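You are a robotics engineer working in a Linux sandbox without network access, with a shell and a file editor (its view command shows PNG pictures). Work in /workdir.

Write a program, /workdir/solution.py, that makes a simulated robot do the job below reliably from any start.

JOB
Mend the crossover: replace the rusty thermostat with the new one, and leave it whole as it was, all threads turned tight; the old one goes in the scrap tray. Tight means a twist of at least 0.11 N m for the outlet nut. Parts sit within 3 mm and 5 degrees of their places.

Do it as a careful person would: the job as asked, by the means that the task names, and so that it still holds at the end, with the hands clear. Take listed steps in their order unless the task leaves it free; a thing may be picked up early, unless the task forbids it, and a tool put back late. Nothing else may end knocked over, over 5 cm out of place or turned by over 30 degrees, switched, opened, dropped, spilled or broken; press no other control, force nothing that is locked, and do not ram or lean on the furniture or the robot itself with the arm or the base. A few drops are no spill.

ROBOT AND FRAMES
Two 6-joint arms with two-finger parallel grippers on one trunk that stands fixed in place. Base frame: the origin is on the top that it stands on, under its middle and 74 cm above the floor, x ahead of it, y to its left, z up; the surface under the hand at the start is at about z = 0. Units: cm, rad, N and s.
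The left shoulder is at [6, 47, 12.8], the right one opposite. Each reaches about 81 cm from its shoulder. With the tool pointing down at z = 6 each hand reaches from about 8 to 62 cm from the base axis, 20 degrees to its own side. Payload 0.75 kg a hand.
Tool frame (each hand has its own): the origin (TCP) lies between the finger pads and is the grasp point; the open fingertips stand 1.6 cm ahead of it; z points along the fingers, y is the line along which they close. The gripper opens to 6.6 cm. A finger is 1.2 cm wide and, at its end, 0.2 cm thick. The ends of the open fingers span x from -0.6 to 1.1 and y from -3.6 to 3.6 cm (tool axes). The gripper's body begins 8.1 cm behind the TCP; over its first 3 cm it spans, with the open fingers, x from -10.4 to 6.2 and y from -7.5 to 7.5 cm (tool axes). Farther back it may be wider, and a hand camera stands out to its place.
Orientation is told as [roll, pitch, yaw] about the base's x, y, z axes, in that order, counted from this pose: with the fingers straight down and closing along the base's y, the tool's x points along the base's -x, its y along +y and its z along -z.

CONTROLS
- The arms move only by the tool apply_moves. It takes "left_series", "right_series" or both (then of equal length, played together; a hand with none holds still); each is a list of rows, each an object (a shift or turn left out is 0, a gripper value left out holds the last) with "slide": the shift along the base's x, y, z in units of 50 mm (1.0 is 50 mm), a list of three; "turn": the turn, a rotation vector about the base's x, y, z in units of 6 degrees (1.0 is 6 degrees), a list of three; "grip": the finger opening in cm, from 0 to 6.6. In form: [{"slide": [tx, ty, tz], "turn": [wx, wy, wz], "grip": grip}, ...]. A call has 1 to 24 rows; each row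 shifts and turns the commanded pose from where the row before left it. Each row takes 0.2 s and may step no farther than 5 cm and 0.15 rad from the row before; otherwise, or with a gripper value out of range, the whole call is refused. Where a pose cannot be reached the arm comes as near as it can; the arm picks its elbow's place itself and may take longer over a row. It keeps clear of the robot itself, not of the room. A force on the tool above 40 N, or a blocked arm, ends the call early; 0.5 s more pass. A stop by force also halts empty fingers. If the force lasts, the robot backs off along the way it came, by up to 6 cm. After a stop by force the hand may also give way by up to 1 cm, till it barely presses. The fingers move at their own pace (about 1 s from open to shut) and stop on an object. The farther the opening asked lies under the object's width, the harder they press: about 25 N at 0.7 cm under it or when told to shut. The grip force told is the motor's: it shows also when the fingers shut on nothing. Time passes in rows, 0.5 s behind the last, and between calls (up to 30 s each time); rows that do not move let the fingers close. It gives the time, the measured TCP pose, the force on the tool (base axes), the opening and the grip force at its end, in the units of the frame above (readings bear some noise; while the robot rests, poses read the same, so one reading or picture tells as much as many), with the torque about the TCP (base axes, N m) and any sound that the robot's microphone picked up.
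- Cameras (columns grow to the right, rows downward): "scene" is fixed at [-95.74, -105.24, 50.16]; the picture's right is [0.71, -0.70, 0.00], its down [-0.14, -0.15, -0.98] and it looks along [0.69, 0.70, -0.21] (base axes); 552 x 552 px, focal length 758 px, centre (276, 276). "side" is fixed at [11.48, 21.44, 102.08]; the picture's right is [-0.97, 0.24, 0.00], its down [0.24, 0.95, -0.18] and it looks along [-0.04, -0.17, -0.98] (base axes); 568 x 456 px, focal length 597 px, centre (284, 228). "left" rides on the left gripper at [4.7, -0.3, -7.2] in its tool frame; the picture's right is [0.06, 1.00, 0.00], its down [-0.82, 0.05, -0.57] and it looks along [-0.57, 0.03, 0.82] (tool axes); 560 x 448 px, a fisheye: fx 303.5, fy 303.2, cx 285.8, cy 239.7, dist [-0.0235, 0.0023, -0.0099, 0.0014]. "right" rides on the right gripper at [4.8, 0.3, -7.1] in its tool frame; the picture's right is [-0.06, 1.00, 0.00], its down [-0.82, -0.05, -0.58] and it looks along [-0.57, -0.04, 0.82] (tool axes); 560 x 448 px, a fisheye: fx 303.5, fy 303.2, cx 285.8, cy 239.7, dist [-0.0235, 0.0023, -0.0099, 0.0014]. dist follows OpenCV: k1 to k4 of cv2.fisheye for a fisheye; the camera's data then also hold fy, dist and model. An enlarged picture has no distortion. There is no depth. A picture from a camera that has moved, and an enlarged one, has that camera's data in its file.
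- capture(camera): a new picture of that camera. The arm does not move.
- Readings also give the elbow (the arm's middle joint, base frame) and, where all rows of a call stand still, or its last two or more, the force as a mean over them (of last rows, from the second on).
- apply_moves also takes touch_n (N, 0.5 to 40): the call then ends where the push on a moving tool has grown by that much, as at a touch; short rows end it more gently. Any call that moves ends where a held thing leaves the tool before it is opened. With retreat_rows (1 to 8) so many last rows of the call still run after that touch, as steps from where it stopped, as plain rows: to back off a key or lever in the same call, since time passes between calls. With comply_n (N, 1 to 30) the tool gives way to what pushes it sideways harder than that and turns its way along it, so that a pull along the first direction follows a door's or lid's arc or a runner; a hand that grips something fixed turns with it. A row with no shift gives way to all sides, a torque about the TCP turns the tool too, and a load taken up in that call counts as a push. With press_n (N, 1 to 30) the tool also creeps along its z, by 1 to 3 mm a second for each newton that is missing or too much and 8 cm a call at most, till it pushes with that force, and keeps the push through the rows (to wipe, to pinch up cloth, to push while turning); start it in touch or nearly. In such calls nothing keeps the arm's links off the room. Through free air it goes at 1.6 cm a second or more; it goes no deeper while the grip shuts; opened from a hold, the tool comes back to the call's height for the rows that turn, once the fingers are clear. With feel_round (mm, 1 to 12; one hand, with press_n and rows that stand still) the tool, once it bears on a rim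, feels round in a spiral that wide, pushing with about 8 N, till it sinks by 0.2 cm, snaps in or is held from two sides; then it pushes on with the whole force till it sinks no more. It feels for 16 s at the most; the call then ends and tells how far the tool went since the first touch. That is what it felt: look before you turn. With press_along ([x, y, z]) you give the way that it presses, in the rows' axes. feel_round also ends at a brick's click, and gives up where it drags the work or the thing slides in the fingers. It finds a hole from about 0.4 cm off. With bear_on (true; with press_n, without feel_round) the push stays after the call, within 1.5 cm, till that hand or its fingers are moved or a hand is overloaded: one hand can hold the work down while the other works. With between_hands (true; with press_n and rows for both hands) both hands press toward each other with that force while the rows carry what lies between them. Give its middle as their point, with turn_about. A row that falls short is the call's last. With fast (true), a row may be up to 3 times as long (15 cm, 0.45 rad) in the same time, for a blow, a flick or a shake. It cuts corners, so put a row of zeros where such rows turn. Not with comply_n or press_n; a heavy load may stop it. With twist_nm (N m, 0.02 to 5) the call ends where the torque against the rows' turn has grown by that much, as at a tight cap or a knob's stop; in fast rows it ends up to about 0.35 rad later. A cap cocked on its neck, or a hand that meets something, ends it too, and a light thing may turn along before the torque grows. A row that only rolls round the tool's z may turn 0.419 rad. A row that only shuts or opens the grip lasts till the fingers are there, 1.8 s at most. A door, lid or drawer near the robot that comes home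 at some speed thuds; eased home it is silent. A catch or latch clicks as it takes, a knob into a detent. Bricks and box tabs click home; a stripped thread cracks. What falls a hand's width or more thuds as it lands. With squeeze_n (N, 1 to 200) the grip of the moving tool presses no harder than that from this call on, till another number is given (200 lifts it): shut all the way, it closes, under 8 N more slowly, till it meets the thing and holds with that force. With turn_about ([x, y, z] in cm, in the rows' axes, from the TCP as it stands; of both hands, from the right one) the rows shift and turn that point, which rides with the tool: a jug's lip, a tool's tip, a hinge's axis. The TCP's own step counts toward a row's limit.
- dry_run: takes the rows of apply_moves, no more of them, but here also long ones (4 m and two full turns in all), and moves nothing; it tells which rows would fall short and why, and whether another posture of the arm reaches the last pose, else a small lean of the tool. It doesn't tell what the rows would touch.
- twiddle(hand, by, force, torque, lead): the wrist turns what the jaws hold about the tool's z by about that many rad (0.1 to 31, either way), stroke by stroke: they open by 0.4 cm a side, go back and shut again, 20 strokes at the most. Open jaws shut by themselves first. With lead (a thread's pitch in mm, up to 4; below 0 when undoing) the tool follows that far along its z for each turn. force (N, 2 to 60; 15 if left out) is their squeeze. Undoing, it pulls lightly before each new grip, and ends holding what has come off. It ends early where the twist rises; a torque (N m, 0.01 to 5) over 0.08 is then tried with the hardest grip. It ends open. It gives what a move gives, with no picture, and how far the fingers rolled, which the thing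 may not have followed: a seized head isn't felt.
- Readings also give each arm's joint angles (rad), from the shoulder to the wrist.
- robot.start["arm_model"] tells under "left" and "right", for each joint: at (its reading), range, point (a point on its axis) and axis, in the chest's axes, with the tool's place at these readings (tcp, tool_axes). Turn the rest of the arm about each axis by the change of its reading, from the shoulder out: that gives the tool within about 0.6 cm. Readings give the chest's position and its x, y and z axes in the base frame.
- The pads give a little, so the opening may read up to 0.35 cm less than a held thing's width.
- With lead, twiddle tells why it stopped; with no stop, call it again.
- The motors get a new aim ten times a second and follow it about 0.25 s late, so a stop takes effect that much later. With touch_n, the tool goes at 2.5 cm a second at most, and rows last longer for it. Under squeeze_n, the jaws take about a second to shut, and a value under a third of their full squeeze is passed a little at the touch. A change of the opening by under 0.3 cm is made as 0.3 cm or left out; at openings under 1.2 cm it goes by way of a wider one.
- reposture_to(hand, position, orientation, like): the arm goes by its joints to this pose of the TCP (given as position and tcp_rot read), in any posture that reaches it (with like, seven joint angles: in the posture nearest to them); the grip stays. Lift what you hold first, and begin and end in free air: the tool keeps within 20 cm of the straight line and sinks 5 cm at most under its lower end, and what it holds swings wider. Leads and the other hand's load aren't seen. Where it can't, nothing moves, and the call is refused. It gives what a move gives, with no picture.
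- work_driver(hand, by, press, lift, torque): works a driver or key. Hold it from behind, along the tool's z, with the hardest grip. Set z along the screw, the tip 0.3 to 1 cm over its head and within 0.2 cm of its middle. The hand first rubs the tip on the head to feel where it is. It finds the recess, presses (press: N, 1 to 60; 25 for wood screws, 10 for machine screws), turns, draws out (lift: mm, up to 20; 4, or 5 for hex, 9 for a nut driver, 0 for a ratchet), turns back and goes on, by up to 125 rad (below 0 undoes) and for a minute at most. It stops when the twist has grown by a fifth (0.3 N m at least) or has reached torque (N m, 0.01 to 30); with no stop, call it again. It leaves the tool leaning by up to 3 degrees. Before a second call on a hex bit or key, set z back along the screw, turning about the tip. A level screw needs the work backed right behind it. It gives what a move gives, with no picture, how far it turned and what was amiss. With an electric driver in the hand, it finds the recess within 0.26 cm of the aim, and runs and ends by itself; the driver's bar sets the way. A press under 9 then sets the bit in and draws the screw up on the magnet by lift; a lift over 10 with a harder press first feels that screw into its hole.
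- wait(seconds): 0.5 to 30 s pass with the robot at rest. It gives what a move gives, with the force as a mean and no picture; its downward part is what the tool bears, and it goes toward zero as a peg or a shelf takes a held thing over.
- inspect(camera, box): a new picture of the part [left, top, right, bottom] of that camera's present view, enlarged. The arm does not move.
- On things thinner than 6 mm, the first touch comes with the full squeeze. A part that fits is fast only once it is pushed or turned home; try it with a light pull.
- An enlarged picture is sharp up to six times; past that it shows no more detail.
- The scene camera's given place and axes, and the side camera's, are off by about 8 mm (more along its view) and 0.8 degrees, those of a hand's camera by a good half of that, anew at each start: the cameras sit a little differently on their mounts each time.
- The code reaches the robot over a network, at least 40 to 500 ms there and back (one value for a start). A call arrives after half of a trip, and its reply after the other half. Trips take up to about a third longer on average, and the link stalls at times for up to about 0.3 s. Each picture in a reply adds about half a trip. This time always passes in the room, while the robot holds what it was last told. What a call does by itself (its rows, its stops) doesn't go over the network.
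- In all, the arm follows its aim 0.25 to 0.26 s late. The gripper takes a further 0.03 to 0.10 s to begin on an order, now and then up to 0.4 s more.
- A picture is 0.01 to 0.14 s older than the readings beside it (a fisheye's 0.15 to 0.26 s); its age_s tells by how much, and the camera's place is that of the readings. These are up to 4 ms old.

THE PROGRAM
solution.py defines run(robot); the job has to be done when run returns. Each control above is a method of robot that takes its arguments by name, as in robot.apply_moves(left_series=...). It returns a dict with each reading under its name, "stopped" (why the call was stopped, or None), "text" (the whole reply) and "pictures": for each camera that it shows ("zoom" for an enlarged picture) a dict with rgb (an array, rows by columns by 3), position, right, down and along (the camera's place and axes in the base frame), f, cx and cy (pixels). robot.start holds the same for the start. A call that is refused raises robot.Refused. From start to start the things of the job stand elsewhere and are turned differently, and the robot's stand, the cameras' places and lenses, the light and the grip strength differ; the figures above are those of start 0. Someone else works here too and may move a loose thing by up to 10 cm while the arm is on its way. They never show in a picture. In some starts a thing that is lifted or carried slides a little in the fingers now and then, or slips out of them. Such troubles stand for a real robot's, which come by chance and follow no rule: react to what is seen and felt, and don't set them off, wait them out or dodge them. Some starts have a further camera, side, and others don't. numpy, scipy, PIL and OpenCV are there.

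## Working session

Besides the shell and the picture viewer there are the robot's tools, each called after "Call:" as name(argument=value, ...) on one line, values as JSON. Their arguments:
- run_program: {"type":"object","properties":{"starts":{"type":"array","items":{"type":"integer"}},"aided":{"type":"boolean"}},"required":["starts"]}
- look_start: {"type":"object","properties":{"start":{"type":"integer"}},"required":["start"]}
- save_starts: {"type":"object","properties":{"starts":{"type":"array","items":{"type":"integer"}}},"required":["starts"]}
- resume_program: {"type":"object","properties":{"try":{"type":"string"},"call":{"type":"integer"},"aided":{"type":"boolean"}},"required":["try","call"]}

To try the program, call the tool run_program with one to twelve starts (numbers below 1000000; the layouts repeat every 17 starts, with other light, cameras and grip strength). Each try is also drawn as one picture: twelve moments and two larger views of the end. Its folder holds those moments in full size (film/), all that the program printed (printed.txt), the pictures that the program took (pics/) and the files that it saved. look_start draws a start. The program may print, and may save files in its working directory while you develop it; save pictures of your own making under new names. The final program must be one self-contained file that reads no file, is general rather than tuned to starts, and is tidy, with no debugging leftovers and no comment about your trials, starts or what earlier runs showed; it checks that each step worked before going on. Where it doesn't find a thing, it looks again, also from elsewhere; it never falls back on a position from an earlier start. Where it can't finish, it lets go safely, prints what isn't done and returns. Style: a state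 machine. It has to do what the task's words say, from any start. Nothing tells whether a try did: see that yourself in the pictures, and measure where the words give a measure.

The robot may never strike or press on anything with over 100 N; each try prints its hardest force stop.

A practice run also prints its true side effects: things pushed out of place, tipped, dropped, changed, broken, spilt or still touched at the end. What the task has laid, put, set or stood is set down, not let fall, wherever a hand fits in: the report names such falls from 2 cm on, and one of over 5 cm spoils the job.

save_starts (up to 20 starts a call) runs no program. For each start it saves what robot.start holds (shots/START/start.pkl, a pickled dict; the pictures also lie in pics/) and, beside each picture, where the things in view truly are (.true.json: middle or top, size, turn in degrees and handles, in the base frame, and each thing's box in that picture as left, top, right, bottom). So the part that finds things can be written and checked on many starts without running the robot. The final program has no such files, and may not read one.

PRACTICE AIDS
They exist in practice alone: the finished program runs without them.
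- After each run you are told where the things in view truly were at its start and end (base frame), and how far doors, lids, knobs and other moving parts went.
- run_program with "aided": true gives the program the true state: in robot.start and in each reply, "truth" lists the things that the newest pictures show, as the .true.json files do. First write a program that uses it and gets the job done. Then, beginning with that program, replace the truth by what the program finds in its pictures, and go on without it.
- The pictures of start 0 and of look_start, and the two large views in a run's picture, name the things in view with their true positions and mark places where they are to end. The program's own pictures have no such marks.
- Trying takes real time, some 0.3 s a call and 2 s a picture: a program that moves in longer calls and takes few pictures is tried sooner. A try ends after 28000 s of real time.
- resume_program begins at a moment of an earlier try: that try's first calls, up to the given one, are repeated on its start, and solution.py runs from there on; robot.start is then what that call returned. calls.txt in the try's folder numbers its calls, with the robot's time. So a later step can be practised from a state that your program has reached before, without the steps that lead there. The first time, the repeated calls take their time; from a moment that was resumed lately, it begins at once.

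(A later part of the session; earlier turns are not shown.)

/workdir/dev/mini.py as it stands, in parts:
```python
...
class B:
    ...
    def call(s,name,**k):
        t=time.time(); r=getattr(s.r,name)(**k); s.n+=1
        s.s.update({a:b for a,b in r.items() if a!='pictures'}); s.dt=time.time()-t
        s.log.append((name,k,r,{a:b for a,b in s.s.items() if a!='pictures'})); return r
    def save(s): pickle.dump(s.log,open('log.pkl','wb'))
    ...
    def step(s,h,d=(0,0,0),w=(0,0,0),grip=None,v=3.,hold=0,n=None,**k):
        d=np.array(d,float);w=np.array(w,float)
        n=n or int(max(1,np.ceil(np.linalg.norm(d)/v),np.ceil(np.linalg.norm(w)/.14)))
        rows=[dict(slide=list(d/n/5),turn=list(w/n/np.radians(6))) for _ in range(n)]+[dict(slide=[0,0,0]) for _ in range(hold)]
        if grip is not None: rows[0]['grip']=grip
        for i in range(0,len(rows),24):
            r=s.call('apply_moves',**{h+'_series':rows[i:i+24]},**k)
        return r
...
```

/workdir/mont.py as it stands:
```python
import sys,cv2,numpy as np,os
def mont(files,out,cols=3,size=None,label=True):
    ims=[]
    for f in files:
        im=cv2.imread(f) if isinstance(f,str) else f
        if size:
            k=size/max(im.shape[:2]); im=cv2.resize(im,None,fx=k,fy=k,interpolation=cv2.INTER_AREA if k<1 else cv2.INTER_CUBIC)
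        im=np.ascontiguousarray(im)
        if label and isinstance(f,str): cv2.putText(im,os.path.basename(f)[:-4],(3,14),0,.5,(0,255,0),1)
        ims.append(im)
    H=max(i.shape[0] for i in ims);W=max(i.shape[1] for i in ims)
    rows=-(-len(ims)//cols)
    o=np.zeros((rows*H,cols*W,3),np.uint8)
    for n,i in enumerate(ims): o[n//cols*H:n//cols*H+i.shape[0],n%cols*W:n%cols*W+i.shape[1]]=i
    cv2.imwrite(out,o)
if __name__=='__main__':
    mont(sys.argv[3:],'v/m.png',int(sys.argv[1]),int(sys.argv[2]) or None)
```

```bash
cd /workdir; d=$(ls -d runs/* | tail -1); cat $d/printed.txt | cut -c1-420; ls $d/pics | wc -l
```

```text
t: 2.1
left_position: [25.21, 29.76, 25.58]
left_tcp_rot: [-0.005, 0.0, -0.004]
left_contact_force: [5.8, -5.9, 3.8]
left_ft_torque: [-0.11, -0.24, 0.02]
left_grip_width: 6.6
left_grasp_force: 0.0
left_joint angles: [0.728, -0.332, 0.0, 1.82, 0.005, 1.649, 0.723]
left_elbow: [2.91, 49.79, 43.11]
right_position: [33.21, -12.45, 24.9]
right_tcp_rot: [-0.014, 0.009, 0.0]
right_contact_force: [5.5, 5.5, 4.7]
right_ft_torque: [-0.24, 0.23, 0.05]
right_grip_width: 6.6
right_grasp_force: 0.1
right_joint angles: [0.904, 0.307, 0.0, 1.086, -0.002, 1.765, 0.904]
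right_elbow: [15.1, -35.41, 39.58]
left joints allow a turn about the tool's z of: [3.665, -2.269]
chest position: [0.0, 0.0, 12.8]
chest axes: [[1.0, 0.0, 0.0], [0.0, 1.0, 0.0], [0.0, 0.0, 1.0]] dict_keys([]) 1.396315574645996
2 go t 4.2 [19.1  -7.95 17.51] [-0.021, 0.005, -0.002] F [4.6, 13.3, 3.6] [-0.29, 0.11, 0.06] g 6.6 0.2  1.3s
3 go t 5.2 [18.9  -7.95 17.96] [-0.002, -0.004, -0.002] F [4.5, 13.0, 4.2] [-0.33, 0.07, 0.02] g 6.6 0.0  0.7s
4 go t 6.5 [18.91 -7.99 18.06] [0.005, 0.0, 0.005] F [4.2, 13.3, 3.2] [-0.29, 0.09, 0.02] g 6.6 0.1  0.9s
5 go t 7.5 [18.9  -8.   18.04] [0.005, 0.0, 0.005] F [1.8, 10.3, 1.8] [-0.26, 0.19, -0.01] g 6.6 0.1  0.7s
6 wait t 11.3 [18.9  -8.   18.04] [0.005, 0.0, 0.005] F [2.6, 10.0, 1.6] [-0.25, 0.14, 0.01] g 6.6 0.1  2.1s
7 0 1 t 12.4 [19.05 -8.05 18.04] [0.005, 0.0, 0.002] F [3.4, 13.8, 3.5] [-0.34, 0.16, -0.05] g 6.6 0.0  0.7s
8 0 1 t 13.4 [19.18 -8.09 18.04] [0.005, 0.0, 0.004] F [3.2, 8.2, 0.9] [-0.27, 0.12, -0.01] g 6.6 0.1  0.6s
9 0 1 t 14.4 [19.39 -8.16 18.04] [0.005, 0.0, 0.004] F [1.2, 5.8, 0.7] [-0.2, 0.14, -0.02] g 6.6 0.0  0.6s
10 0 1 t 15.5 [19.64 -8.25 18.01] [0.005, 0.0, 0.004] F [1.2, 6.6, -0.2] [-0.2, 0.09, 0.02] g 6.6 0.1  0.6s
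11 0 1 t 16.6 [19.79 -8.3  18.04] [0.005, 0.0, 0.004] F [0.5, 2.9, -1.1] [-0.16, 0.04, -0.01] g 6.6 0.2  0.6s
12 0 1 t 17.7 [19.97 -8.35 18.02] [0.005, 0.0, 0.004] F [0.1, 3.3, -2.1] [-0.16, 0.06, -0.04] g 6.6 0.0  0.7s
13 0 1 t 18.8 [20.12 -8.4  18.04] [0.005, 0.0, 0.002] F [-2.2, -2.3, -4.2] [-0.07, 0.01, -0.01] g 6.6 0.0  0.6s
14 0 1 t 19.8 [20.36 -8.44 18.09] [0.005, -0.002, 0.004] F [-2.6, -4.1, -4.3] [-0.17, 0.08, -0.03] g 6.6 0.0  0.6s
15 0 -1 t 20.8 [20.38 -8.46 18.09] [0.005, -0.002, 0.004] F [-0.9, -4.8, -5.0] [-0.12, 0.04, 0.01] g 6.6 0.1  0.6s
16 0 -1 t 21.9 [20.24 -8.42 18.09] [0.005, -0.002, 0.004] F [-1.6, -4.2, -6.2] [0.03, -0.03, -0.03] g 6.6 0.1  0.6s
17 0 -1 t 22.9 [20.06 -8.35 18.09] [0.007, -0.002, 0.004] F [0.7, -0.8, -2.7] [0.01, 0.0, 0.03] g 6.6 0.1  0.7s
18 0 -1 t 24.0 [19.82 -8.29 18.08] [0.007, -0.002, 0.005] F [2.4, 3.8, -2.2] [-0.08, 0.01, 0.06] g 6.6 0.1  0.6s
19 0 -1 t 25.0 [19.61 -8.2  18.08] [0.007, -0.002, 0.005] F [2.3, 3.8, -1.0] [-0.08, -0.03, 0.07] g 6.6 0.1  0.6s
20 0 -1 t 26.3 [19.43 -8.13 18.06] [0.007, -0.002, 0.0] F [2.6, 5.1, -1.5] [0.26, -0.03, 0.01] g 6.6 0.1  0.8s
21 0 -1 t 27.3 [19.22 -8.09 18.07] [0.005, -0.002, -0.003] F [2.0, 4.3, -1.5] [0.31, -0.03, 0.03] g 6.6 0.0  0.6s
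22 0 -1 t 28.4 [19.11 -8.05 18.07] [0.005, -0.003, -0.003] F [2.6, 6.5, -0.8] [0.24, 0.0, -0.04] g 6.6 0.0  0.8s
23 1 1 t 29.5 [19.03 -8.07 18.08] [0.004, -0.002, -0.003] F [-1.5, -2.5, -3.8] [0.35, -0.01, 0.05] g 6.6 0.0  0.7s
24 1 1 t 30.6 [18.96 -7.95 18.25] [0.007, -0.004, -0.003] F [-1.5, -7.1, -6.6] [0.37, -0.07, 0.0] g 6.6 0.1  0.6s
25 1 1 t 31.6 [18.99 -7.79 18.52] [0.012, -0.006, -0.003] F [-3.7, -10.5, -5.7] [0.33, -0.04, 0.03] g 6.6 0.1  0.6s
26 1 1 t 32.7 [18.97 -7.63 18.73] [0.019, -0.007, -0.004] F [-2.6, -10.9, -5.7] [0.28, -0.02, 0.06] g 6.6 0.1  0.6s
27 1 1 t 33.8 [19.02 -7.45 18.78] [0.021, -0.009, -0.004] F [-3.7, -12.4, -4.2] [0.18, -0.04, 0.0] g 6.6 0.0  0.7s
28 1 1 t 34.8 [18.99 -7.22 18.78] [0.023, -0.009, -0.001] F [-3.1, -11.7, -5.7] [0.31, -0.1, 0.0] g 6.6 0.0  0.6s
29 1 1 t 35.9 [18.99 -7.06 18.74] [0.021, -0.009, -0.002] F [-3.6, -11.9, -5.6] [0.34, -0.07, 0.07] g 6.6 0.0  0.6s
30 1 1 t 37.0 [18.99 -6.88 18.73] [0.022, -0.009, -0.002] F [-2.9, -11.9, -4.8] [0.31, -0.1, 0.03] g 6.6 0.1  0.6s
31 1 -1 t 38.0 [18.95 -6.86 18.74] [0.022, -0.009, -0.002] F [-1.9, -6.1, -2.5] [0.21, -0.05, -0.01] g 6.6 0.0  0.6s
32 1 -1 t 39.1 [18.96 -6.86 18.74] [0.022, -0.009, -0.002] F [0.8, 3.9, 2.1] [0.03, -0.01, 0.0] g 6.6 0.1  0.7s
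33 1 -1 t 40.2 [18.95 -7.1  18.39] [0.012, -0.005, -0.003] F [2.7, 8.9, 3.4] [-0.28, 0.13, 0.0] g 6.6 0.1  0.6s
34 1 -1 t 41.2 [18.96 -7.21 18.26] [0.007, -0.004, -0.003] F [3.1, 10.3, 3.3] [-0.24, 0.11, -0.05] g 6.6 0.1  0.6s
35 1 -1 t 42.3 [18.96 -7.42 17.94] [0.0, -0.002, -0.003] F [3.8, 13.5, 3.6] [-0.31, 0.15, -0.03] g 6.6 0.1  0.6s
36 1 -1 t 43.3 [18.91 -7.59 17.94] [-0.002, 0.0, -0.003] F [4.8, 13.1, 3.9] [-0.29, 0.09, -0.03] g 6.6 0.1  0.6s
37 1 -1 t 44.4 [18.88 -7.8  17.84] [-0.002, 0.0, -0.003] F [4.1, 14.0, 4.1] [-0.32, 0.12, -0.01] g 6.6 0.1  0.7s
38 1 -1 t 45.5 [18.96 -8.03 17.94] [0.0, -0.002, -0.003] F [3.4, 13.2, 3.0] [-0.33, 0.1, -0.01] g 6.6 0.1  0.7s
39 2 1 t 46.5 [18.96 -8.04 17.99] [0.001, -0.002, -0.003] F [2.9, 9.4, 0.3] [0.08, -0.01, -0.01] g 6.6 0.0  0.6s
40 2 1 t 47.5 [18.92 -8.16 17.99] [-0.005, 0.0, -0.004] F [-0.8, -0.8, -6.1] [0.28, -0.08, -0.03] g 6.6 0.1  0.6s
41 2 1 t 48.6 [18.9  -8.22 18.14] [-0.007, 0.001, -0.003] F [-1.2, -1.3, -6.6] [0.32, -0.05, 0.0] g 6.6 0.2  0.6s
42 2 1 t 49.6 [18.87 -8.21 18.24] [-0.009, 0.001, -0.003] F [-0.9, -0.7, -6.8] [0.28, -0.1, -0.01] g 6.6 0.0  0.8s
43 2 1 t 50.6 [18.89 -8.2  18.43] [-0.009, 0.001, -0.003] F [0.0, -1.3, -6.3] [0.31, -0.1, -0.05] g 6.6 0.1  0.7s
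44 2 1 t 51.7 [18.92 -8.17 18.63] [-0.007, 0.001, -0.003] F [0.0, -0.9, -7.1] [0.27, -0.1, -0.02] g 6.6 0.0  0.7s
45 2 1 t 52.7 [18.92 -8.12 18.91] [-0.007, 0.001, -0.003] F [-0.8, -2.3, -7.9] [0.31, -0.08, -0.01] g 6.6 0.0  0.7s
46 2 1 t 53.8 [18.92 -8.11 19.07] [-0.007, 0.001, -0.003] F [-0.1, -1.4, -7.3] [0.31, -0.1, -0.02] g 6.6 0.0  0.6s
47 2 -1 t 54.8 [18.92 -8.11 19.08] [-0.007, 0.001, -0.003] F [1.0, 6.5, -1.9] [-0.06, 0.05, -0.03] g 6.6 0.1  0.8s
48 2 -1 t 55.9 [18.99 -8.07 19.07] [-0.003, 0.0, -0.004] F [3.1, 9.3, 1.7] [-0.31, 0.1, -0.04] g 6.6 0.1  0.7s
49 2 -1 t 57.0 [19.02 -8.   18.95] [0.0, -0.002, -0.003] F [3.5, 13.2, 5.1] [-0.29, 0.13, -0.02] g 6.6 0.0  0.6s
50 2 -1 t 58.0 [19.01 -8.01 18.76] [0.002, -0.002, -0.003] F [4.3, 13.3, 4.1] [-0.31, 0.11, -0.04] g 6.6 0.1  0.6s
51 2 -1 t 59.0 [18.99 -8.02 18.58] [0.0, -0.002, -0.003] F [3.5, 12.4, 3.8] [-0.3, 0.09, 0.01] g 6.6 0.1  0.6s
52 2 -1 t 60.1 [18.98 -8.07 18.37] [0.0, -0.002, -0.003] F [3.9, 13.3, 3.8] [-0.26, 0.11, -0.02] g 6.6 0.0  0.7s
53 2 -1 t 61.1 [19.   -7.99 18.32] [0.002, -0.002, -0.003] F [3.6, 12.1, 4.7] [-0.33, 0.13, -0.02] g 6.6 0.0  0.6s
54 2 -1 t 62.1 [19.   -8.08 18.04] [0.0, -0.002, -0.003] F [4.3, 13.5, 3.4] [-0.3, 0.09, -0.01] g 6.6 0.0  0.6s
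taken 1.1477975845336914
0.43 times; it has an f, cx and cy of its own 1.0282738208770752 {'position': array([14.28, -7.74, 25.19]), 'right': array([0.064, 0.998, 0.   ]), 'down': array([ 0.816, -0.052,  0.576]), 'along': array([ 0.575, -0.036, -0.818]), 'f': 130.6, 'cx': 279.8, 'cy': 279.8, 'age_s': 0.196, 'rgb': (560, 560, 3)}
1.54 times; it has an f, cx and cy of its own 0.9317433834075928 {'position': array([14.28, -7.74, 25.19]), 'right': array([0.064, 0.998, 0.   ]), 'down': array([ 0.816, -0.052,  0.576]), 'along': array([ 0.575, -0.036, -0.818]), 'f': 467.4, 'cx': 294.0, 'cy': 392.6, 'age_s': 0.205, 'rgb': (560, 560, 3)}
every row is in reach 0.3378582000732422
14
```

```bash
cd /workdir; d=$(ls -d runs/* | tail -1); python3 mont.py 3 0 $(ls $d/pics/*.png | tail -3)
```

```text
(no output)
```

View /workdir/v/m.png

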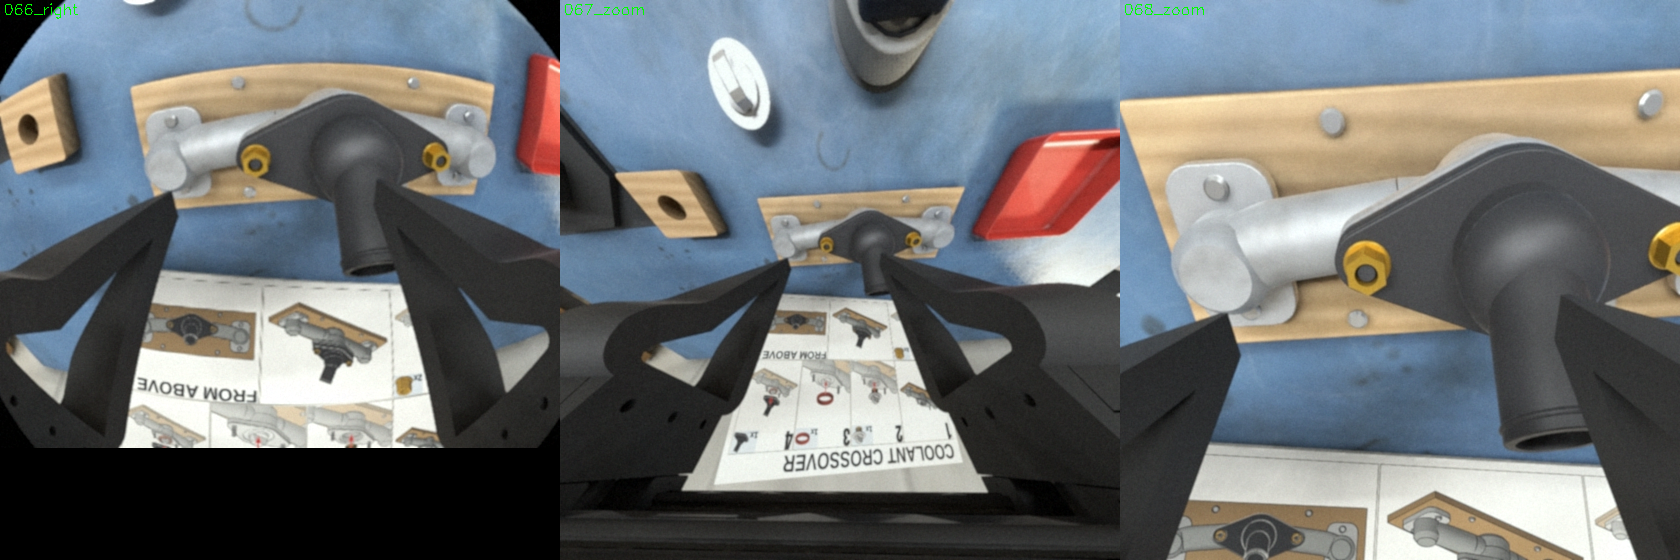

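```bash
cd /workdir; cat > solution.py <<'E'
import sys; sys.path.insert(0,'/workdir/dev')
from mini import *
def zoom(b,cam,p,r):
    c=b.r.start['pictures'][cam]; d=np.array(p)-c['position']; z=d@c['along']
    u=c['cx']+c['f']*(d@c['right'])/z; v=c['cy']+c['f']*(d@c['down'])/z; k=c['f']*r/z
    H,W=c['rgb'].shape[:2]
    b.call('inspect',camera=cam,box=[int(max(0,u-k)),int(max(0,v-k)),int(min(W,u+k)),int(min(H,v+k))])
def run(robot):
    b=B(robot); T=robot.start['truth']
    n=np.mean([t['centre'] for t in T if t['name']=='outlet nut'],0)
    th=[t['centre'] for t in T if t['name']=='new thermostat'][0]
    for cam in ('scene','side'):
        zoom(b,cam,n-[0,0,4],19); zoom(b,cam,n+[0,0,1],8); zoom(b,cam,th,5)
    b.save()
E
```

```text
(no output)
```

Call:
run_program(starts=[8,15,7], aided=true)

```text
start 8: the program ran to its end; ended at 2 s after 6 calls; force stops 0; side effects: none; picture: runs/004_start8/film.png
truly, at the start (base frame, cm): new thermostat middle [17.3, -20.3, 1.8], turned 155.0 degrees; water outlet middle [16.9, -1.4, 10.8], turned -79.0 degrees; outlet nut middle [15.2, 4.0, 8.3], turned -79.0 degrees; outlet nut middle [17.4, -7.0, 8.3], turned -79.0 degrees; scrap top [7.1, 26.2, -0.2], turned -79.0 degrees; thermostat leaflet middle [44.0, 15.4, 12.7], turned -83.0 degrees; thermostat holder middle [17.3, -28.8, 1.0], turned -79.0 degrees; scrap tray middle [7.1, 26.2, 1.1], turned -79.0 degrees
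truly, at the end (base frame, cm): new thermostat middle [17.3, -20.3, 1.8], turned 155.0 degrees; water outlet middle [16.9, -1.4, 10.8], turned -79.0 degrees; outlet nut middle [15.2, 4.0, 8.3], turned -79.0 degrees; outlet nut middle [17.4, -7.0, 8.3], turned -79.0 degrees; scrap top [7.1, 26.2, -0.2], turned -79.0 degrees; thermostat leaflet middle [44.0, 15.4, 12.7], turned -83.0 degrees; thermostat holder middle [17.3, -28.8, 1.0], turned -79.0 degrees; scrap tray middle [7.1, 26.2, 1.1], turned -79.0 degrees

start 15: the program ran to its end; ended at 1 s after 6 calls; force stops 0; side effects: none; picture: runs/004_start15/film.png
truly, at the start (base frame, cm): new thermostat middle [25.2, -21.7, 2.0], turned -10.0 degrees; water outlet middle [17.6, -3.8, 10.9], turned -86.0 degrees; outlet nut middle [16.6, 1.8, 8.4], turned -86.0 degrees; outlet nut middle [17.4, -9.4, 8.4], turned -86.0 degrees; scrap top [11.4, 24.9, 0.0], turned -86.0 degrees; thermostat leaflet middle [45.2, -5.2, 12.8], turned -78.0 degrees; thermostat holder middle [14.4, -31.1, 1.2], turned -86.0 degrees; scrap tray middle [11.4, 24.9, 1.3], turned -86.0 degrees
truly, at the end (base frame, cm): new thermostat middle [25.2, -21.7, 2.0], turned -10.0 degrees; water outlet middle [17.6, -3.8, 10.9], turned -86.0 degrees; outlet nut middle [16.6, 1.8, 8.4], turned -86.0 degrees; outlet nut middle [17.4, -9.4, 8.4], turned -86.0 degrees; scrap top [11.4, 24.9, 0.0], turned -86.0 degrees; thermostat leaflet middle [45.2, -5.2, 12.8], turned -78.0 degrees; thermostat holder middle [14.4, -31.1, 1.2], turned -86.0 degrees; scrap tray middle [11.4, 24.9, 1.3], turned -86.0 degrees

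start 7: the program ran to its end; ended at 2 s after 6 calls; force stops 0; side effects: none; picture: runs/004_start7/film.png
truly, at the start (base frame, cm): new thermostat middle [27.7, -18.8, 1.6], turned 71.0 degrees; water outlet middle [17.9, -5.3, 10.7], turned -95.0 degrees; outlet nut middle [17.8, 0.3, 8.2], turned -95.0 degrees; outlet nut middle [16.9, -10.8, 8.2], turned -95.0 degrees; scrap top [16.3, 24.0, -0.3], turned -95.0 degrees; thermostat leaflet middle [45.0, -9.4, 12.6], turned -104.0 degrees; scrap tray middle [16.3, 24.0, 1.0], turned -95.0 degrees; thermostat holder middle [10.7, -31.8, 0.9], turned -95.0 degrees
truly, at the end (base frame, cm): new thermostat middle [27.7, -18.8, 1.6], turned 71.0 degrees; water outlet middle [17.9, -5.3, 10.7], turned -95.0 degrees; outlet nut middle [17.8, 0.3, 8.2], turned -95.0 degrees; outlet nut middle [16.9, -10.8, 8.2], turned -95.0 degrees; scrap top [16.3, 24.0, -0.3], turned -95.0 degrees; thermostat leaflet middle [45.0, -9.4, 12.6], turned -104.0 degrees; scrap tray middle [16.3, 24.0, 1.0], turned -95.0 degrees; thermostat holder middle [10.7, -31.8, 0.9], turned -95.0 degrees
```

```bash
cd /workdir; ls runs; python3 mont.py 3 0 runs/*_start8/pics/00[245]_zoom.png runs/*_start15/pics/00[125]_zoom.png
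```

```text
002_start1
003_start0
004_start15
004_start7
004_start8
```

View /workdir/v/m.png

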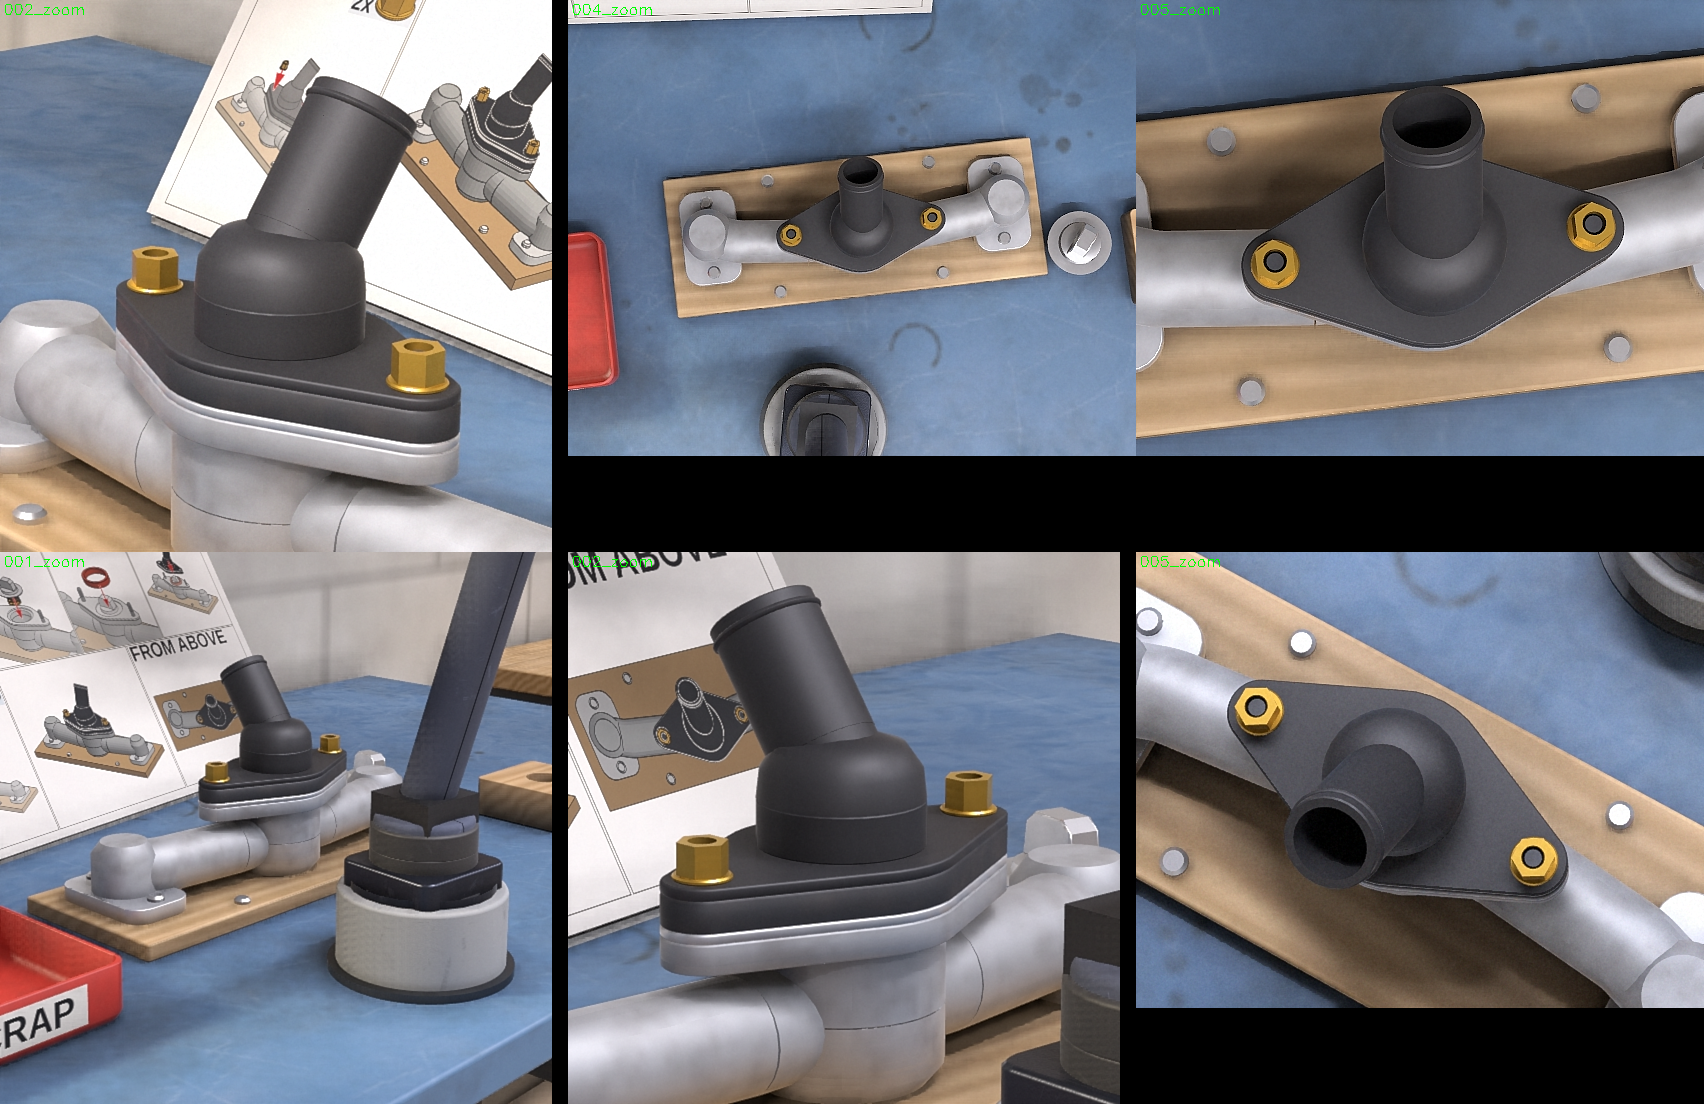

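```bash
mkdir -p /workdir/src; cd /workdir; cat > src/a_geom.py <<'E'
import cv2
import numpy as np
from scipy.spatial import ConvexHull
from scipy.spatial.transform import Rotation

X, Y, Z = np.eye(3)
DEG = np.pi / 180


# ---------------------------------------------------------------- poses (4 x 4, cm)

def unit(v):
    v = np.asarray(v, float)
    return v / np.maximum(np.linalg.norm(v, axis=-1, keepdims=True), 1e-12)


def norm(v):
    return float(np.linalg.norm(v))


def rot(vector):
    return Rotation.from_rotvec(np.array(vector, float)).as_matrix()


def rotvec(matrix):
    return Rotation.from_matrix(matrix[:3, :3]).as_rotvec()


def pose(p=(0, 0, 0), R=np.eye(3)):
    T = np.eye(4)
    T[:3, :3], T[:3, 3] = R, p
    return T


def inv(T):
    return pose(-T[:3, :3].T @ T[:3, 3], T[:3, :3].T)


def apply(T, points):
    return np.asarray(points, float) @ T[:3, :3].T + T[:3, 3]


def nudged(T, step):
    """T shifted by step[:3] and turned about its own origin by step[3:], in the outer frame's axes."""
    return pose(T[:3, 3] + step[:3], rot(step[3:]) @ T[:3, :3])


def between(A, B):
    """The step that takes A to B."""
    return np.r_[B[:3, 3] - A[:3, 3], rotvec(B[:3, :3] @ A[:3, :3].T)]


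def raised(T, dz):
    return pose(T[:3, 3] + dz * Z, T[:3, :3])


def heading(T):
    return float(np.arctan2(T[1, 0], T[0, 0]))


def tilt(T):
    return float(np.arccos(np.clip(T[2, 2], -1, 1)))


def wrap(angle, period=2 * np.pi):
    return (angle + period / 2) % period - period / 2


# ---------------------------------------------------------------- shapes

def circle(r, z, x=0.0, y=0.0, n=32):
    a = np.arange(n) * 2 * np.pi / n
    r *= 1 + (np.pi / n) ** 2 / 3 * (n > 8)
    return np.c_[x + r * np.cos(a), y + r * np.sin(a), np.full(n, float(z))]


def lathe(profile, x=0.0, y=0.0, n=32):
    return np.vstack([circle(r, z, x, y, n) for r, z in profile])


def box(xs, ys, zs):
    return np.array([[x, y, z] for x in xs for y in ys for z in zs], float)


class Solid:
    """A convex piece of a part. Its outline shows against other stuff; its sharp edges may show, too."""

    def __init__(self, points, stuff, creases=False, shown=True):
        self.points, self.stuff, self.shown = np.asarray(points, float), stuff, shown
        hull = ConvexHull(self.points)
        self.planes = np.unique(hull.equations.round(5), axis=0)
        self.middle = (self.points.min(0) + self.points.max(0)) / 2
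        self.radius = np.linalg.norm(self.points - self.middle, axis=1).max()
        face, k = np.nonzero(hull.neighbors > np.arange(len(hull.simplices))[:, None])
        n1, n2 = hull.equations[face, :3], hull.equations[hull.neighbors[face, k], :3]
        bend = (n1 * n2).sum(1)
        real = bend < 0.99999
        self.ends = np.c_[hull.simplices[face, (k + 1) % 3], hull.simplices[face, (k + 2) % 3]][real]
        self.n1, self.n2, self.sharp = n1[real], n2[real], (bend[real] < 0.8) & creases

    def edges(self, eye):
        """Ends of the edges seen from eye, the way outward from each, and whether it is an outline."""
        to_eye = eye - self.points[self.ends[:, 0]]
        front1, front2 = (self.n1 * to_eye).sum(1) > 0, (self.n2 * to_eye).sum(1) > 0
        outline = front1 != front2
        keep = outline | (self.sharp & front1)
        ends = self.ends[keep]
        return ends, self.points[ends[:, 0]] - self.points.mean(0), outline[keep]

    def hides(self, eye, points, margin=-0.02):
        rays = points - eye
        hidden = np.zeros(len(points), bool)
        near = np.linalg.norm(np.cross(unit(rays), self.middle - eye), axis=1) < self.radius + max(margin, 0)
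        if near.any():
            rate = rays[near] @ self.planes[:, :3].T
            rate[np.abs(rate) < 1e-9] = 1e-9
            t = (margin - self.planes[:, 3] - self.planes[:, :3] @ eye) / rate
            hidden[near] = np.where(rate < 0, t, 0).max(1).clip(0) < np.where(rate > 0, t, 1).min(1).clip(None, 1)
        return hidden


class Rim:
    """A closed line on a part's surface, such as the mouth of a hole; it is seen from the side that it faces."""
    shown = True

    def __init__(self, points, stuff=None, facing=Z):
        self.points, self.stuff, self.facing = np.asarray(points, float), stuff, np.asarray(facing, float)

    def edges(self, eye):
        i = np.arange(len(self.points))
        i = i[unit(eye - self.points) @ self.facing > 0.15]
        return np.c_[i, (i + 1) % len(self.points)], self.points.mean(0) - self.points[i], np.ones(len(i), bool)

    def hides(self, eye, points, margin=0.0):
        return np.zeros(len(points), bool)
E
cat > dev/calib.py <<'E'
import sys; sys.path.insert(0,'/workdir/src'); sys.path.insert(0,'/workdir')
from a_geom import *
import pickle,glob,json
from mont import mont
from scipy.ndimage import map_coordinates
np.set_printoptions(precision=3,suppress=True,linewidth=200)
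class Cam:
    def __init__(s,d):
        s.rgb=d['rgb']; s.f=d['f']; s.fy=d.get('fy',d['f']); s.c=np.array([d['cx'],d['cy']])+(PIX if 'dist' not in d else PIXF); s.dist=d.get('dist')
        R=np.c_[d['right'],d['down'],d['along']]; u,_,v=np.linalg.svd(R)
        s.T=pose(d['position'],u@v)
        s.im=cv2.GaussianBlur(s.rgb.astype(np.float32),(0,0),.7)
    def proj(s,P):
        if s.dist is None: return P[:,:2]/np.maximum(P[:,2:],1e-3)*[s.f,s.fy]+s.c
        r=np.linalg.norm(P[:,:2],axis=1)+1e-9; t=np.arctan2(r,P[:,2]); k=s.dist
        td=t*(1+k[0]*t**2+k[1]*t**4+k[2]*t**6+k[3]*t**8); td=np.where(t>1.05,9,td)
        return P[:,:2]*(td/r)[:,None]*[s.f,s.fy]+s.c
    def ray(s,uv):
        m=(np.atleast_2d(uv)-s.c)/[s.f,s.fy]
        if s.dist is None: return unit(np.c_[m,np.ones(len(m))])
        td=np.linalg.norm(m,axis=1); t=td.copy(); k=s.dist
        for _ in range(8): t=td/(1+k[0]*t**2+k[1]*t**4+k[2]*t**6+k[3]*t**8)
        return np.c_[m*(np.sin(t)/td)[:,None],np.cos(t)]
PIX=-.5; PIXF=-.5
def build(spec):
    return [Rim(s[1],None,*s[2:]) if s[0]=='rim' else Solid(s[1],None,creases=s[0]=='c',shown=s[0]!='h') for s in spec]
def samples(cam,solids,T,gap=4):
    """solids in world frame, T camera pose in world -> index triples"""
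    eye=T[:3,3]; Ti=inv(T); I=[];J=[];U=[];S=[]; off=0
    for k,s in enumerate(solids):
        if s.shown:
            e,_,_=s.edges(eye)
            if len(e):
                a,b=apply(Ti,s.points[e[:,0]]),apply(Ti,s.points[e[:,1]])
                L=np.linalg.norm(unit(a)-unit(b),axis=1)*cam.f; c=np.cumsum(L); t=np.arange(gap/2,c[-1],gap); i=np.searchsorted(c,t)
                I+=list(e[i,0]+off);J+=list(e[i,1]+off);U+=list(1-(c[i]-t)/L[i]);S+=[k]*len(i)
        off+=len(s.points)
    I,J,U,S=map(np.array,(I,J,U,S)); V=np.vstack([s.points for s in solids])
    P=V[I]*(1-U[:,None])+V[J]*U[:,None]
    uv=cam.proj(apply(Ti,P)); H,W=cam.rgb.shape[:2]
    ok=(uv[:,0]>4)&(uv[:,0]<W-5)&(uv[:,1]>4)&(uv[:,1]<H-5)&(apply(Ti,P)[:,2]>.5)
    for s in solids: ok[ok]&=~s.hides(eye,P[ok])
    I,J,U,P,uv,S=I[ok],J[ok],U[ok],P[ok],uv[ok],S[ok]
    t=unit(cam.proj(apply(Ti,P+.01*unit(V[J]-V[I])))-uv)
    return I,J,U,uv,np.c_[-t[:,1],t[:,0]],S
def search(cam,uv,n,R,thr=2.5):
    o=np.arange(-R-1,R+1.01,.5); t=np.c_[n[:,1],-n[:,0]]; pr=0
    for a in (-1.5,0,1.5):
        q=(uv[:,None]+n[:,None]*o[None,:,None]+a*t[:,None]).astype(np.float32)
        pr=pr+cv2.remap(cam.im,q[...,0],q[...,1],cv2.INTER_CUBIC,borderMode=cv2.BORDER_REPLICATE)/3
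    g=np.linalg.norm(pr[:,2:]-pr[:,:-2],axis=2); o=o[1:-1]
    pk=(g[:,1:-1]>=g[:,2:])&(g[:,1:-1]>g[:,:-2])&(g[:,1:-1]>thr)
    sc=np.where(pk,np.sqrt(g[:,1:-1])*np.exp(-.5*(o[1:-1]/(R*.5))**2),0); k=sc.argmax(1)+1; i=np.arange(len(k))
    a,b,c=g[i,k-1],g[i,k],g[i,k+1]
    return o[k]+.25*(a-c)/np.minimum(a-2*b+c,-1e-6),sc.max(1)>0,b
def draw(cam,solids,T,k=2,gap=3):
    im=cv2.resize(cam.rgb[:,:,::-1],None,fx=k,fy=k,interpolation=cv2.INTER_CUBIC)
    for p in samples(cam,solids,T,gap)[3]:
        cv2.circle(im,tuple(np.round(((p+.5)*k-.5)*8).astype(int)),5,(0,255,0),-1,cv2.LINE_AA,3)
    return im
def bundle(views,par,free,radii,verbose=True,psig=.3):
    """views: dicts cam,T,spec(par)->list, optional sig(6)"""
    par0=dict(par)
    for R in radii:
        nf=len(free); A=np.eye(nf)/psig**2; g=np.array([(par0[k]-par[k]) for k in free])/psig**2; keep=[]; cache={}; st=[]
        for v in views:
            f=v['spec']
            if f not in cache:
                sp=f(par); V=np.vstack([s[1] for s in sp])
                cache[f]=build(sp),V,[(np.vstack([s[1] for s in f({**par,k:par[k]+1e-4})])-V)/1e-4 for k in free]
            so,V,dV=cache[f]; cam=v['cam']; T=v['T']
            I,J,U,uv,n,S=samples(cam,so,T); U=U[:,None]
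            d,ok,gm=search(cam,uv,n,R)
            P=V[I]*(1-U)+V[J]*U; Ti=inv(T)
            G=np.stack([((cam.proj(apply(Ti,P+1e-4*e))-uv)*n).sum(1)/1e-4 for e in np.eye(3)],1)
            Jc=-np.c_[G,np.cross(P-T[:3,3],G)]
            Jp=np.stack([((w[I]*(1-U)+w[J]*U)*G).sum(1) for w in dV],1) if nf else np.zeros((len(P),0))
            sg=max(R*.25,.4); w=ok/(1+(d/sg)**2)**2/sg**2*np.minimum(gm/10,1)/4
            sig=np.array(v.get('sig',[2,2,2,.1,.1,.1])); v.setdefault('T0',T)
            B=Jc.T@(Jc*w[:,None])+np.diag(1/sig**2); gb=Jc.T@(w*d)+between(T,v['T0'])/sig**2; C=Jp.T@(Jc*w[:,None]); Bi=np.linalg.inv(B)
            A+=Jp.T@(Jp*w[:,None])-C@Bi@C.T; g=g+Jp.T@(w*d)-C@Bi@gb; keep.append((Bi,gb,C)); st.append((np.median(np.abs(d[ok])),(ok&(np.abs(d)<1)).mean())); v['stat']=st[-1]; v['cov']=Bi; v['res']=(d,ok,S)
        dp=np.linalg.solve(A,g) if nf else np.zeros(0)
        for k,x in zip(free,dp): par[k]+=x
        for v,(Bi,gb,C) in zip(views,keep): v['T']=nudged(v['T'],Bi@(gb-C.T@dp))
    if verbose:
        print('med res/inliers',np.mean(st,0),'worst',np.min(st,0)[1])
        if nf: print(', '.join(f'{k}={par[k]:.3f}({s*1000:.0f})' for k,s in zip(free,np.sqrt(np.diag(np.linalg.inv(A))))))
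def pnp(cam,T,P,uv,sig=(1,1,1,.05,.05,.05)):
    from scipy.optimize import least_squares
    P=np.array(P,float)
    r=least_squares(lambda x:np.r_[(cam.proj(apply(inv(nudged(T,x)),P))-uv).ravel()/2,x/np.array(sig)],np.zeros(6))
    return nudged(T,r.x)
def work_true(truth):
    n=[t for t in truth if t['name']=='outlet nut']; c=np.mean([t['centre'] for t in n],0)
    return pose([c[0],c[1],np.mean(n[0]['foot_top_z'])-8.85],rot(Z*n[0]['yaw']*DEG))
def brass_blobs(rgb,n=2):
    f=cv2.GaussianBlur(rgb.astype(np.float32),(0,0),1); r,g,b=f.transpose(2,0,1)
    m=((b<.42*r)&(g>.55*r)&(g<.9*r)&(r>60)).astype(np.uint8)
    m=cv2.morphologyEx(m,cv2.MORPH_CLOSE,np.ones((5,5)))
    _,l,st,c=cv2.connectedComponentsWithStats(m); sc=[st[i,4]*(st[i,4]/max(st[i,2],st[i,3])**2)**2*np.mean((r-b)[l==i])**2 for i in range(1,len(st))]
    return c[1:][np.argsort(sc)[::-1][:n]]
E
cat > dev/shapes.py <<'E'
from calib import *
PAR=dict(bx=16,by0=-6,by1=6,bz=1.2,sx=7,sy=4.8,sr=.5,sh=.2,sr2=.35,sh2=.35,fx=12.5,fw=2.4,fy0=-3.2,fy1=4.4,fr=1.2,fz=2.,fb0=-2,fb1=3.2,ex=12.5,ey=.8,er=1.9,ez=5,er2=1.4,ez2=5.7,pr=1.6,pz=3.8,pz0=3.8,py0=0,cr=2.7,
 z0=6.2,z1=7.3,z2=8.3,R1=3.45,R2=1.2,stud=5.6,dr=2.42,dz=10.4,dr2=2.2,dz2=11.,dr3=1.6,dz3=11.4,lean=.44,spz=10,spr=1.6,spl=5.4,br=1.7,bl=5.,nr=.8,nf=.15,nh=1.1,naf=.6,hr=.4,ch=.1,bch=.05)
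def diamond(p,z0,z1):
    c=p['ch']
    return np.vstack([lathe([(r,z0),(r,z1-c),(r-c,z1)],x,0,n) for r,x,n in ((p['R1'],0,48),(p['R2'],p['stud'],24),(p['R2'],-p['stud'],24))])
def fixture(p):
    c=p['bch']
    s=[('c',box([-p['bx'],p['bx']],[p['by0'],p['by1']],[0,p['bz']]))]
    bolt=lambda x,y,z:('s',lathe([(p['sr'],z),(p['sr'],z+p['sh']),(p['sr2'],z+p['sh2'])],x,y,16))
    for a in (-1,1):
        s+=[bolt(a*p['sx'],b*p['sy']+(p['by0']+p['by1'])/2,p['bz']) for b in (-1,1)]
        r=p['fr']
        s.append(('s',np.vstack([lathe([(r,p['bz']),(r,p['fz'])],a*p['fx']+u*(p['fw']-r),y,24) for u in (-1,1) for y in (p['fy0']+r,p['fy1']-r)])))
        s+=[bolt(a*p['fx'],y,p['fz']) for y in (p['fb0'],p['fb1'])]
        s.append(('s',lathe([(p['er'],p['fz']),(p['er'],p['ez']),(p['er2'],p['ez2'])],a*p['ex'],p['ey'])))
        A,B=np.array([0,p['py0'],p['pz0']]),np.array([a*p['ex'],p['ey'],p['pz']]); c=circle(p['pr'],0)[:,[2,0,1]]
        s.append(('s',np.vstack([A+c,B+c])))
    s.append(('s',lathe([(p['cr'],p['bz']),(p['cr'],p['z0']+.1)])))
    s.append(('s',diamond(p,p['z0'],p['z1'])))
    return s
def outlet(p):
    T=pose([0,0,p['spz']],rot(-X*p['lean']))
    return [('s',diamond(p,p['z1'],p['z2'])),('s',lathe([(p['dr'],p['z2']-.1),(p['dr'],p['dz']),(p['dr2'],p['dz2']),(p['dr3'],p['dz3'])])),
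     ('s',apply(T,lathe([(p['spr'],0),(p['spr'],p['spl'])]))),('s',apply(T,lathe([(p['br'],p['bl']-.1),(p['br'],p['bl']+.1)])))]
def nut(p):
    return [('s',lathe([(p['nr'],0),(p['nr'],p['nf'])])),('c',lathe([(p['naf']/.866,p['nf']-.05),(p['naf']/.866,p['nh'])],n=6)),('rim',circle(p['hr'],p['nh']),Z)]
def put(spec,T): return [(s[0],apply(T,s[1]))+tuple(T[:3,:3]@f for f in s[2:]) for s in spec]
def whole(p): return fixture(p)+outlet(p)+put(nut(p),pose([p['stud'],0,p['z2']]))+put(nut(p),pose([-p['stud'],0,p['z2']]))
E
cat > dev/fit1.py <<'E'
from shapes import *
views=[]
for d in glob.glob('/workdir/runs/004_*'):
    log=pickle.load(open(d+'/log.pkl','rb')); W=work_true(log[0][2]['truth'])
    for a,b in ((2,1),(5,4)):
        c=Cam(log[a][2]['pictures']['zoom']); T=inv(W)@c.T
        P=np.array([[5.6,0,8.8],[-5.6,0,8.8]]); uv=brass_blobs(c.rgb); pr=c.proj(apply(inv(T),P))
        if (uv[0]-uv[1])@(pr[0]-pr[1])<0: uv=uv[::-1]
        T=pnp(c,T,P,uv,(.5,.5,.5,.02,.02,.02))
        for k in (a,b): views.append(dict(cam=Cam(log[k][2]['pictures']['zoom']),T=T,spec=whole,sig=[.7,.7,.7,.02,.02,.02]))
p=dict(PAR); free=[k for k in p if k not in('stud','z2')]
bundle(views,p,[],[8,6,4])
bundle(views,p,free,[10,10,8,8,6,6,5,4,4,3,3,2,2,2])
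pickle.dump((p,views),open('/workdir/dev/fit1.pkl','wb'))
so=build(whole(p)); mont([draw(v['cam'],so,v['T'],1.5) for v in [views[i] for i in (0,1,3,6)]],'/workdir/v/m.png',2)
E
cd dev; time python3 fit1.py
```

```text
med res/inliers [1.03  0.427] worst 0.2984126984126984
med res/inliers [0.459 0.605] worst 0.5369047619047619
bx=15.972(14), by0=-5.963(9), by1=5.952(11), bz=1.085(8), sx=7.018(12), sy=4.788(10), sr=0.491(7), sh=0.178(27), sr2=0.277(151), sh2=0.330(80), fx=12.428(9), fw=2.367(8), fy0=-2.974(13), fy1=4.324(20), fr=1.018(40), fz=1.886(12), fb0=-1.901(20), fb1=3.320(59), ex=12.464(17), ey=0.968(10), er=1.943(12), ez=4.888(77), er2=1.684(37), ez2=5.325(20), pr=1.654(4), pz=3.462(22), pz0=3.838(26), py0=-0.274(15), cr=2.732(10), z0=6.032(7), z1=6.930(5), R1=3.483(3), R2=1.189(3), dr=2.462(4), dz=10.102(33), dr2=2.229(31), dz2=10.776(65), dr3=1.849(49), dz3=11.214(29), lean=0.460(5), spz=9.920(52), spr=1.639(5), spl=5.281(48), br=1.646(8), bl=5.153(49), nr=0.861(3), nf=0.019(14), nh=1.006(5), naf=0.647(4), hr=0.400(4), ch=0.149(10), bch=0.050(300)
real	0m5.862s
user	0m9.600s
sys	0m0.321s
```

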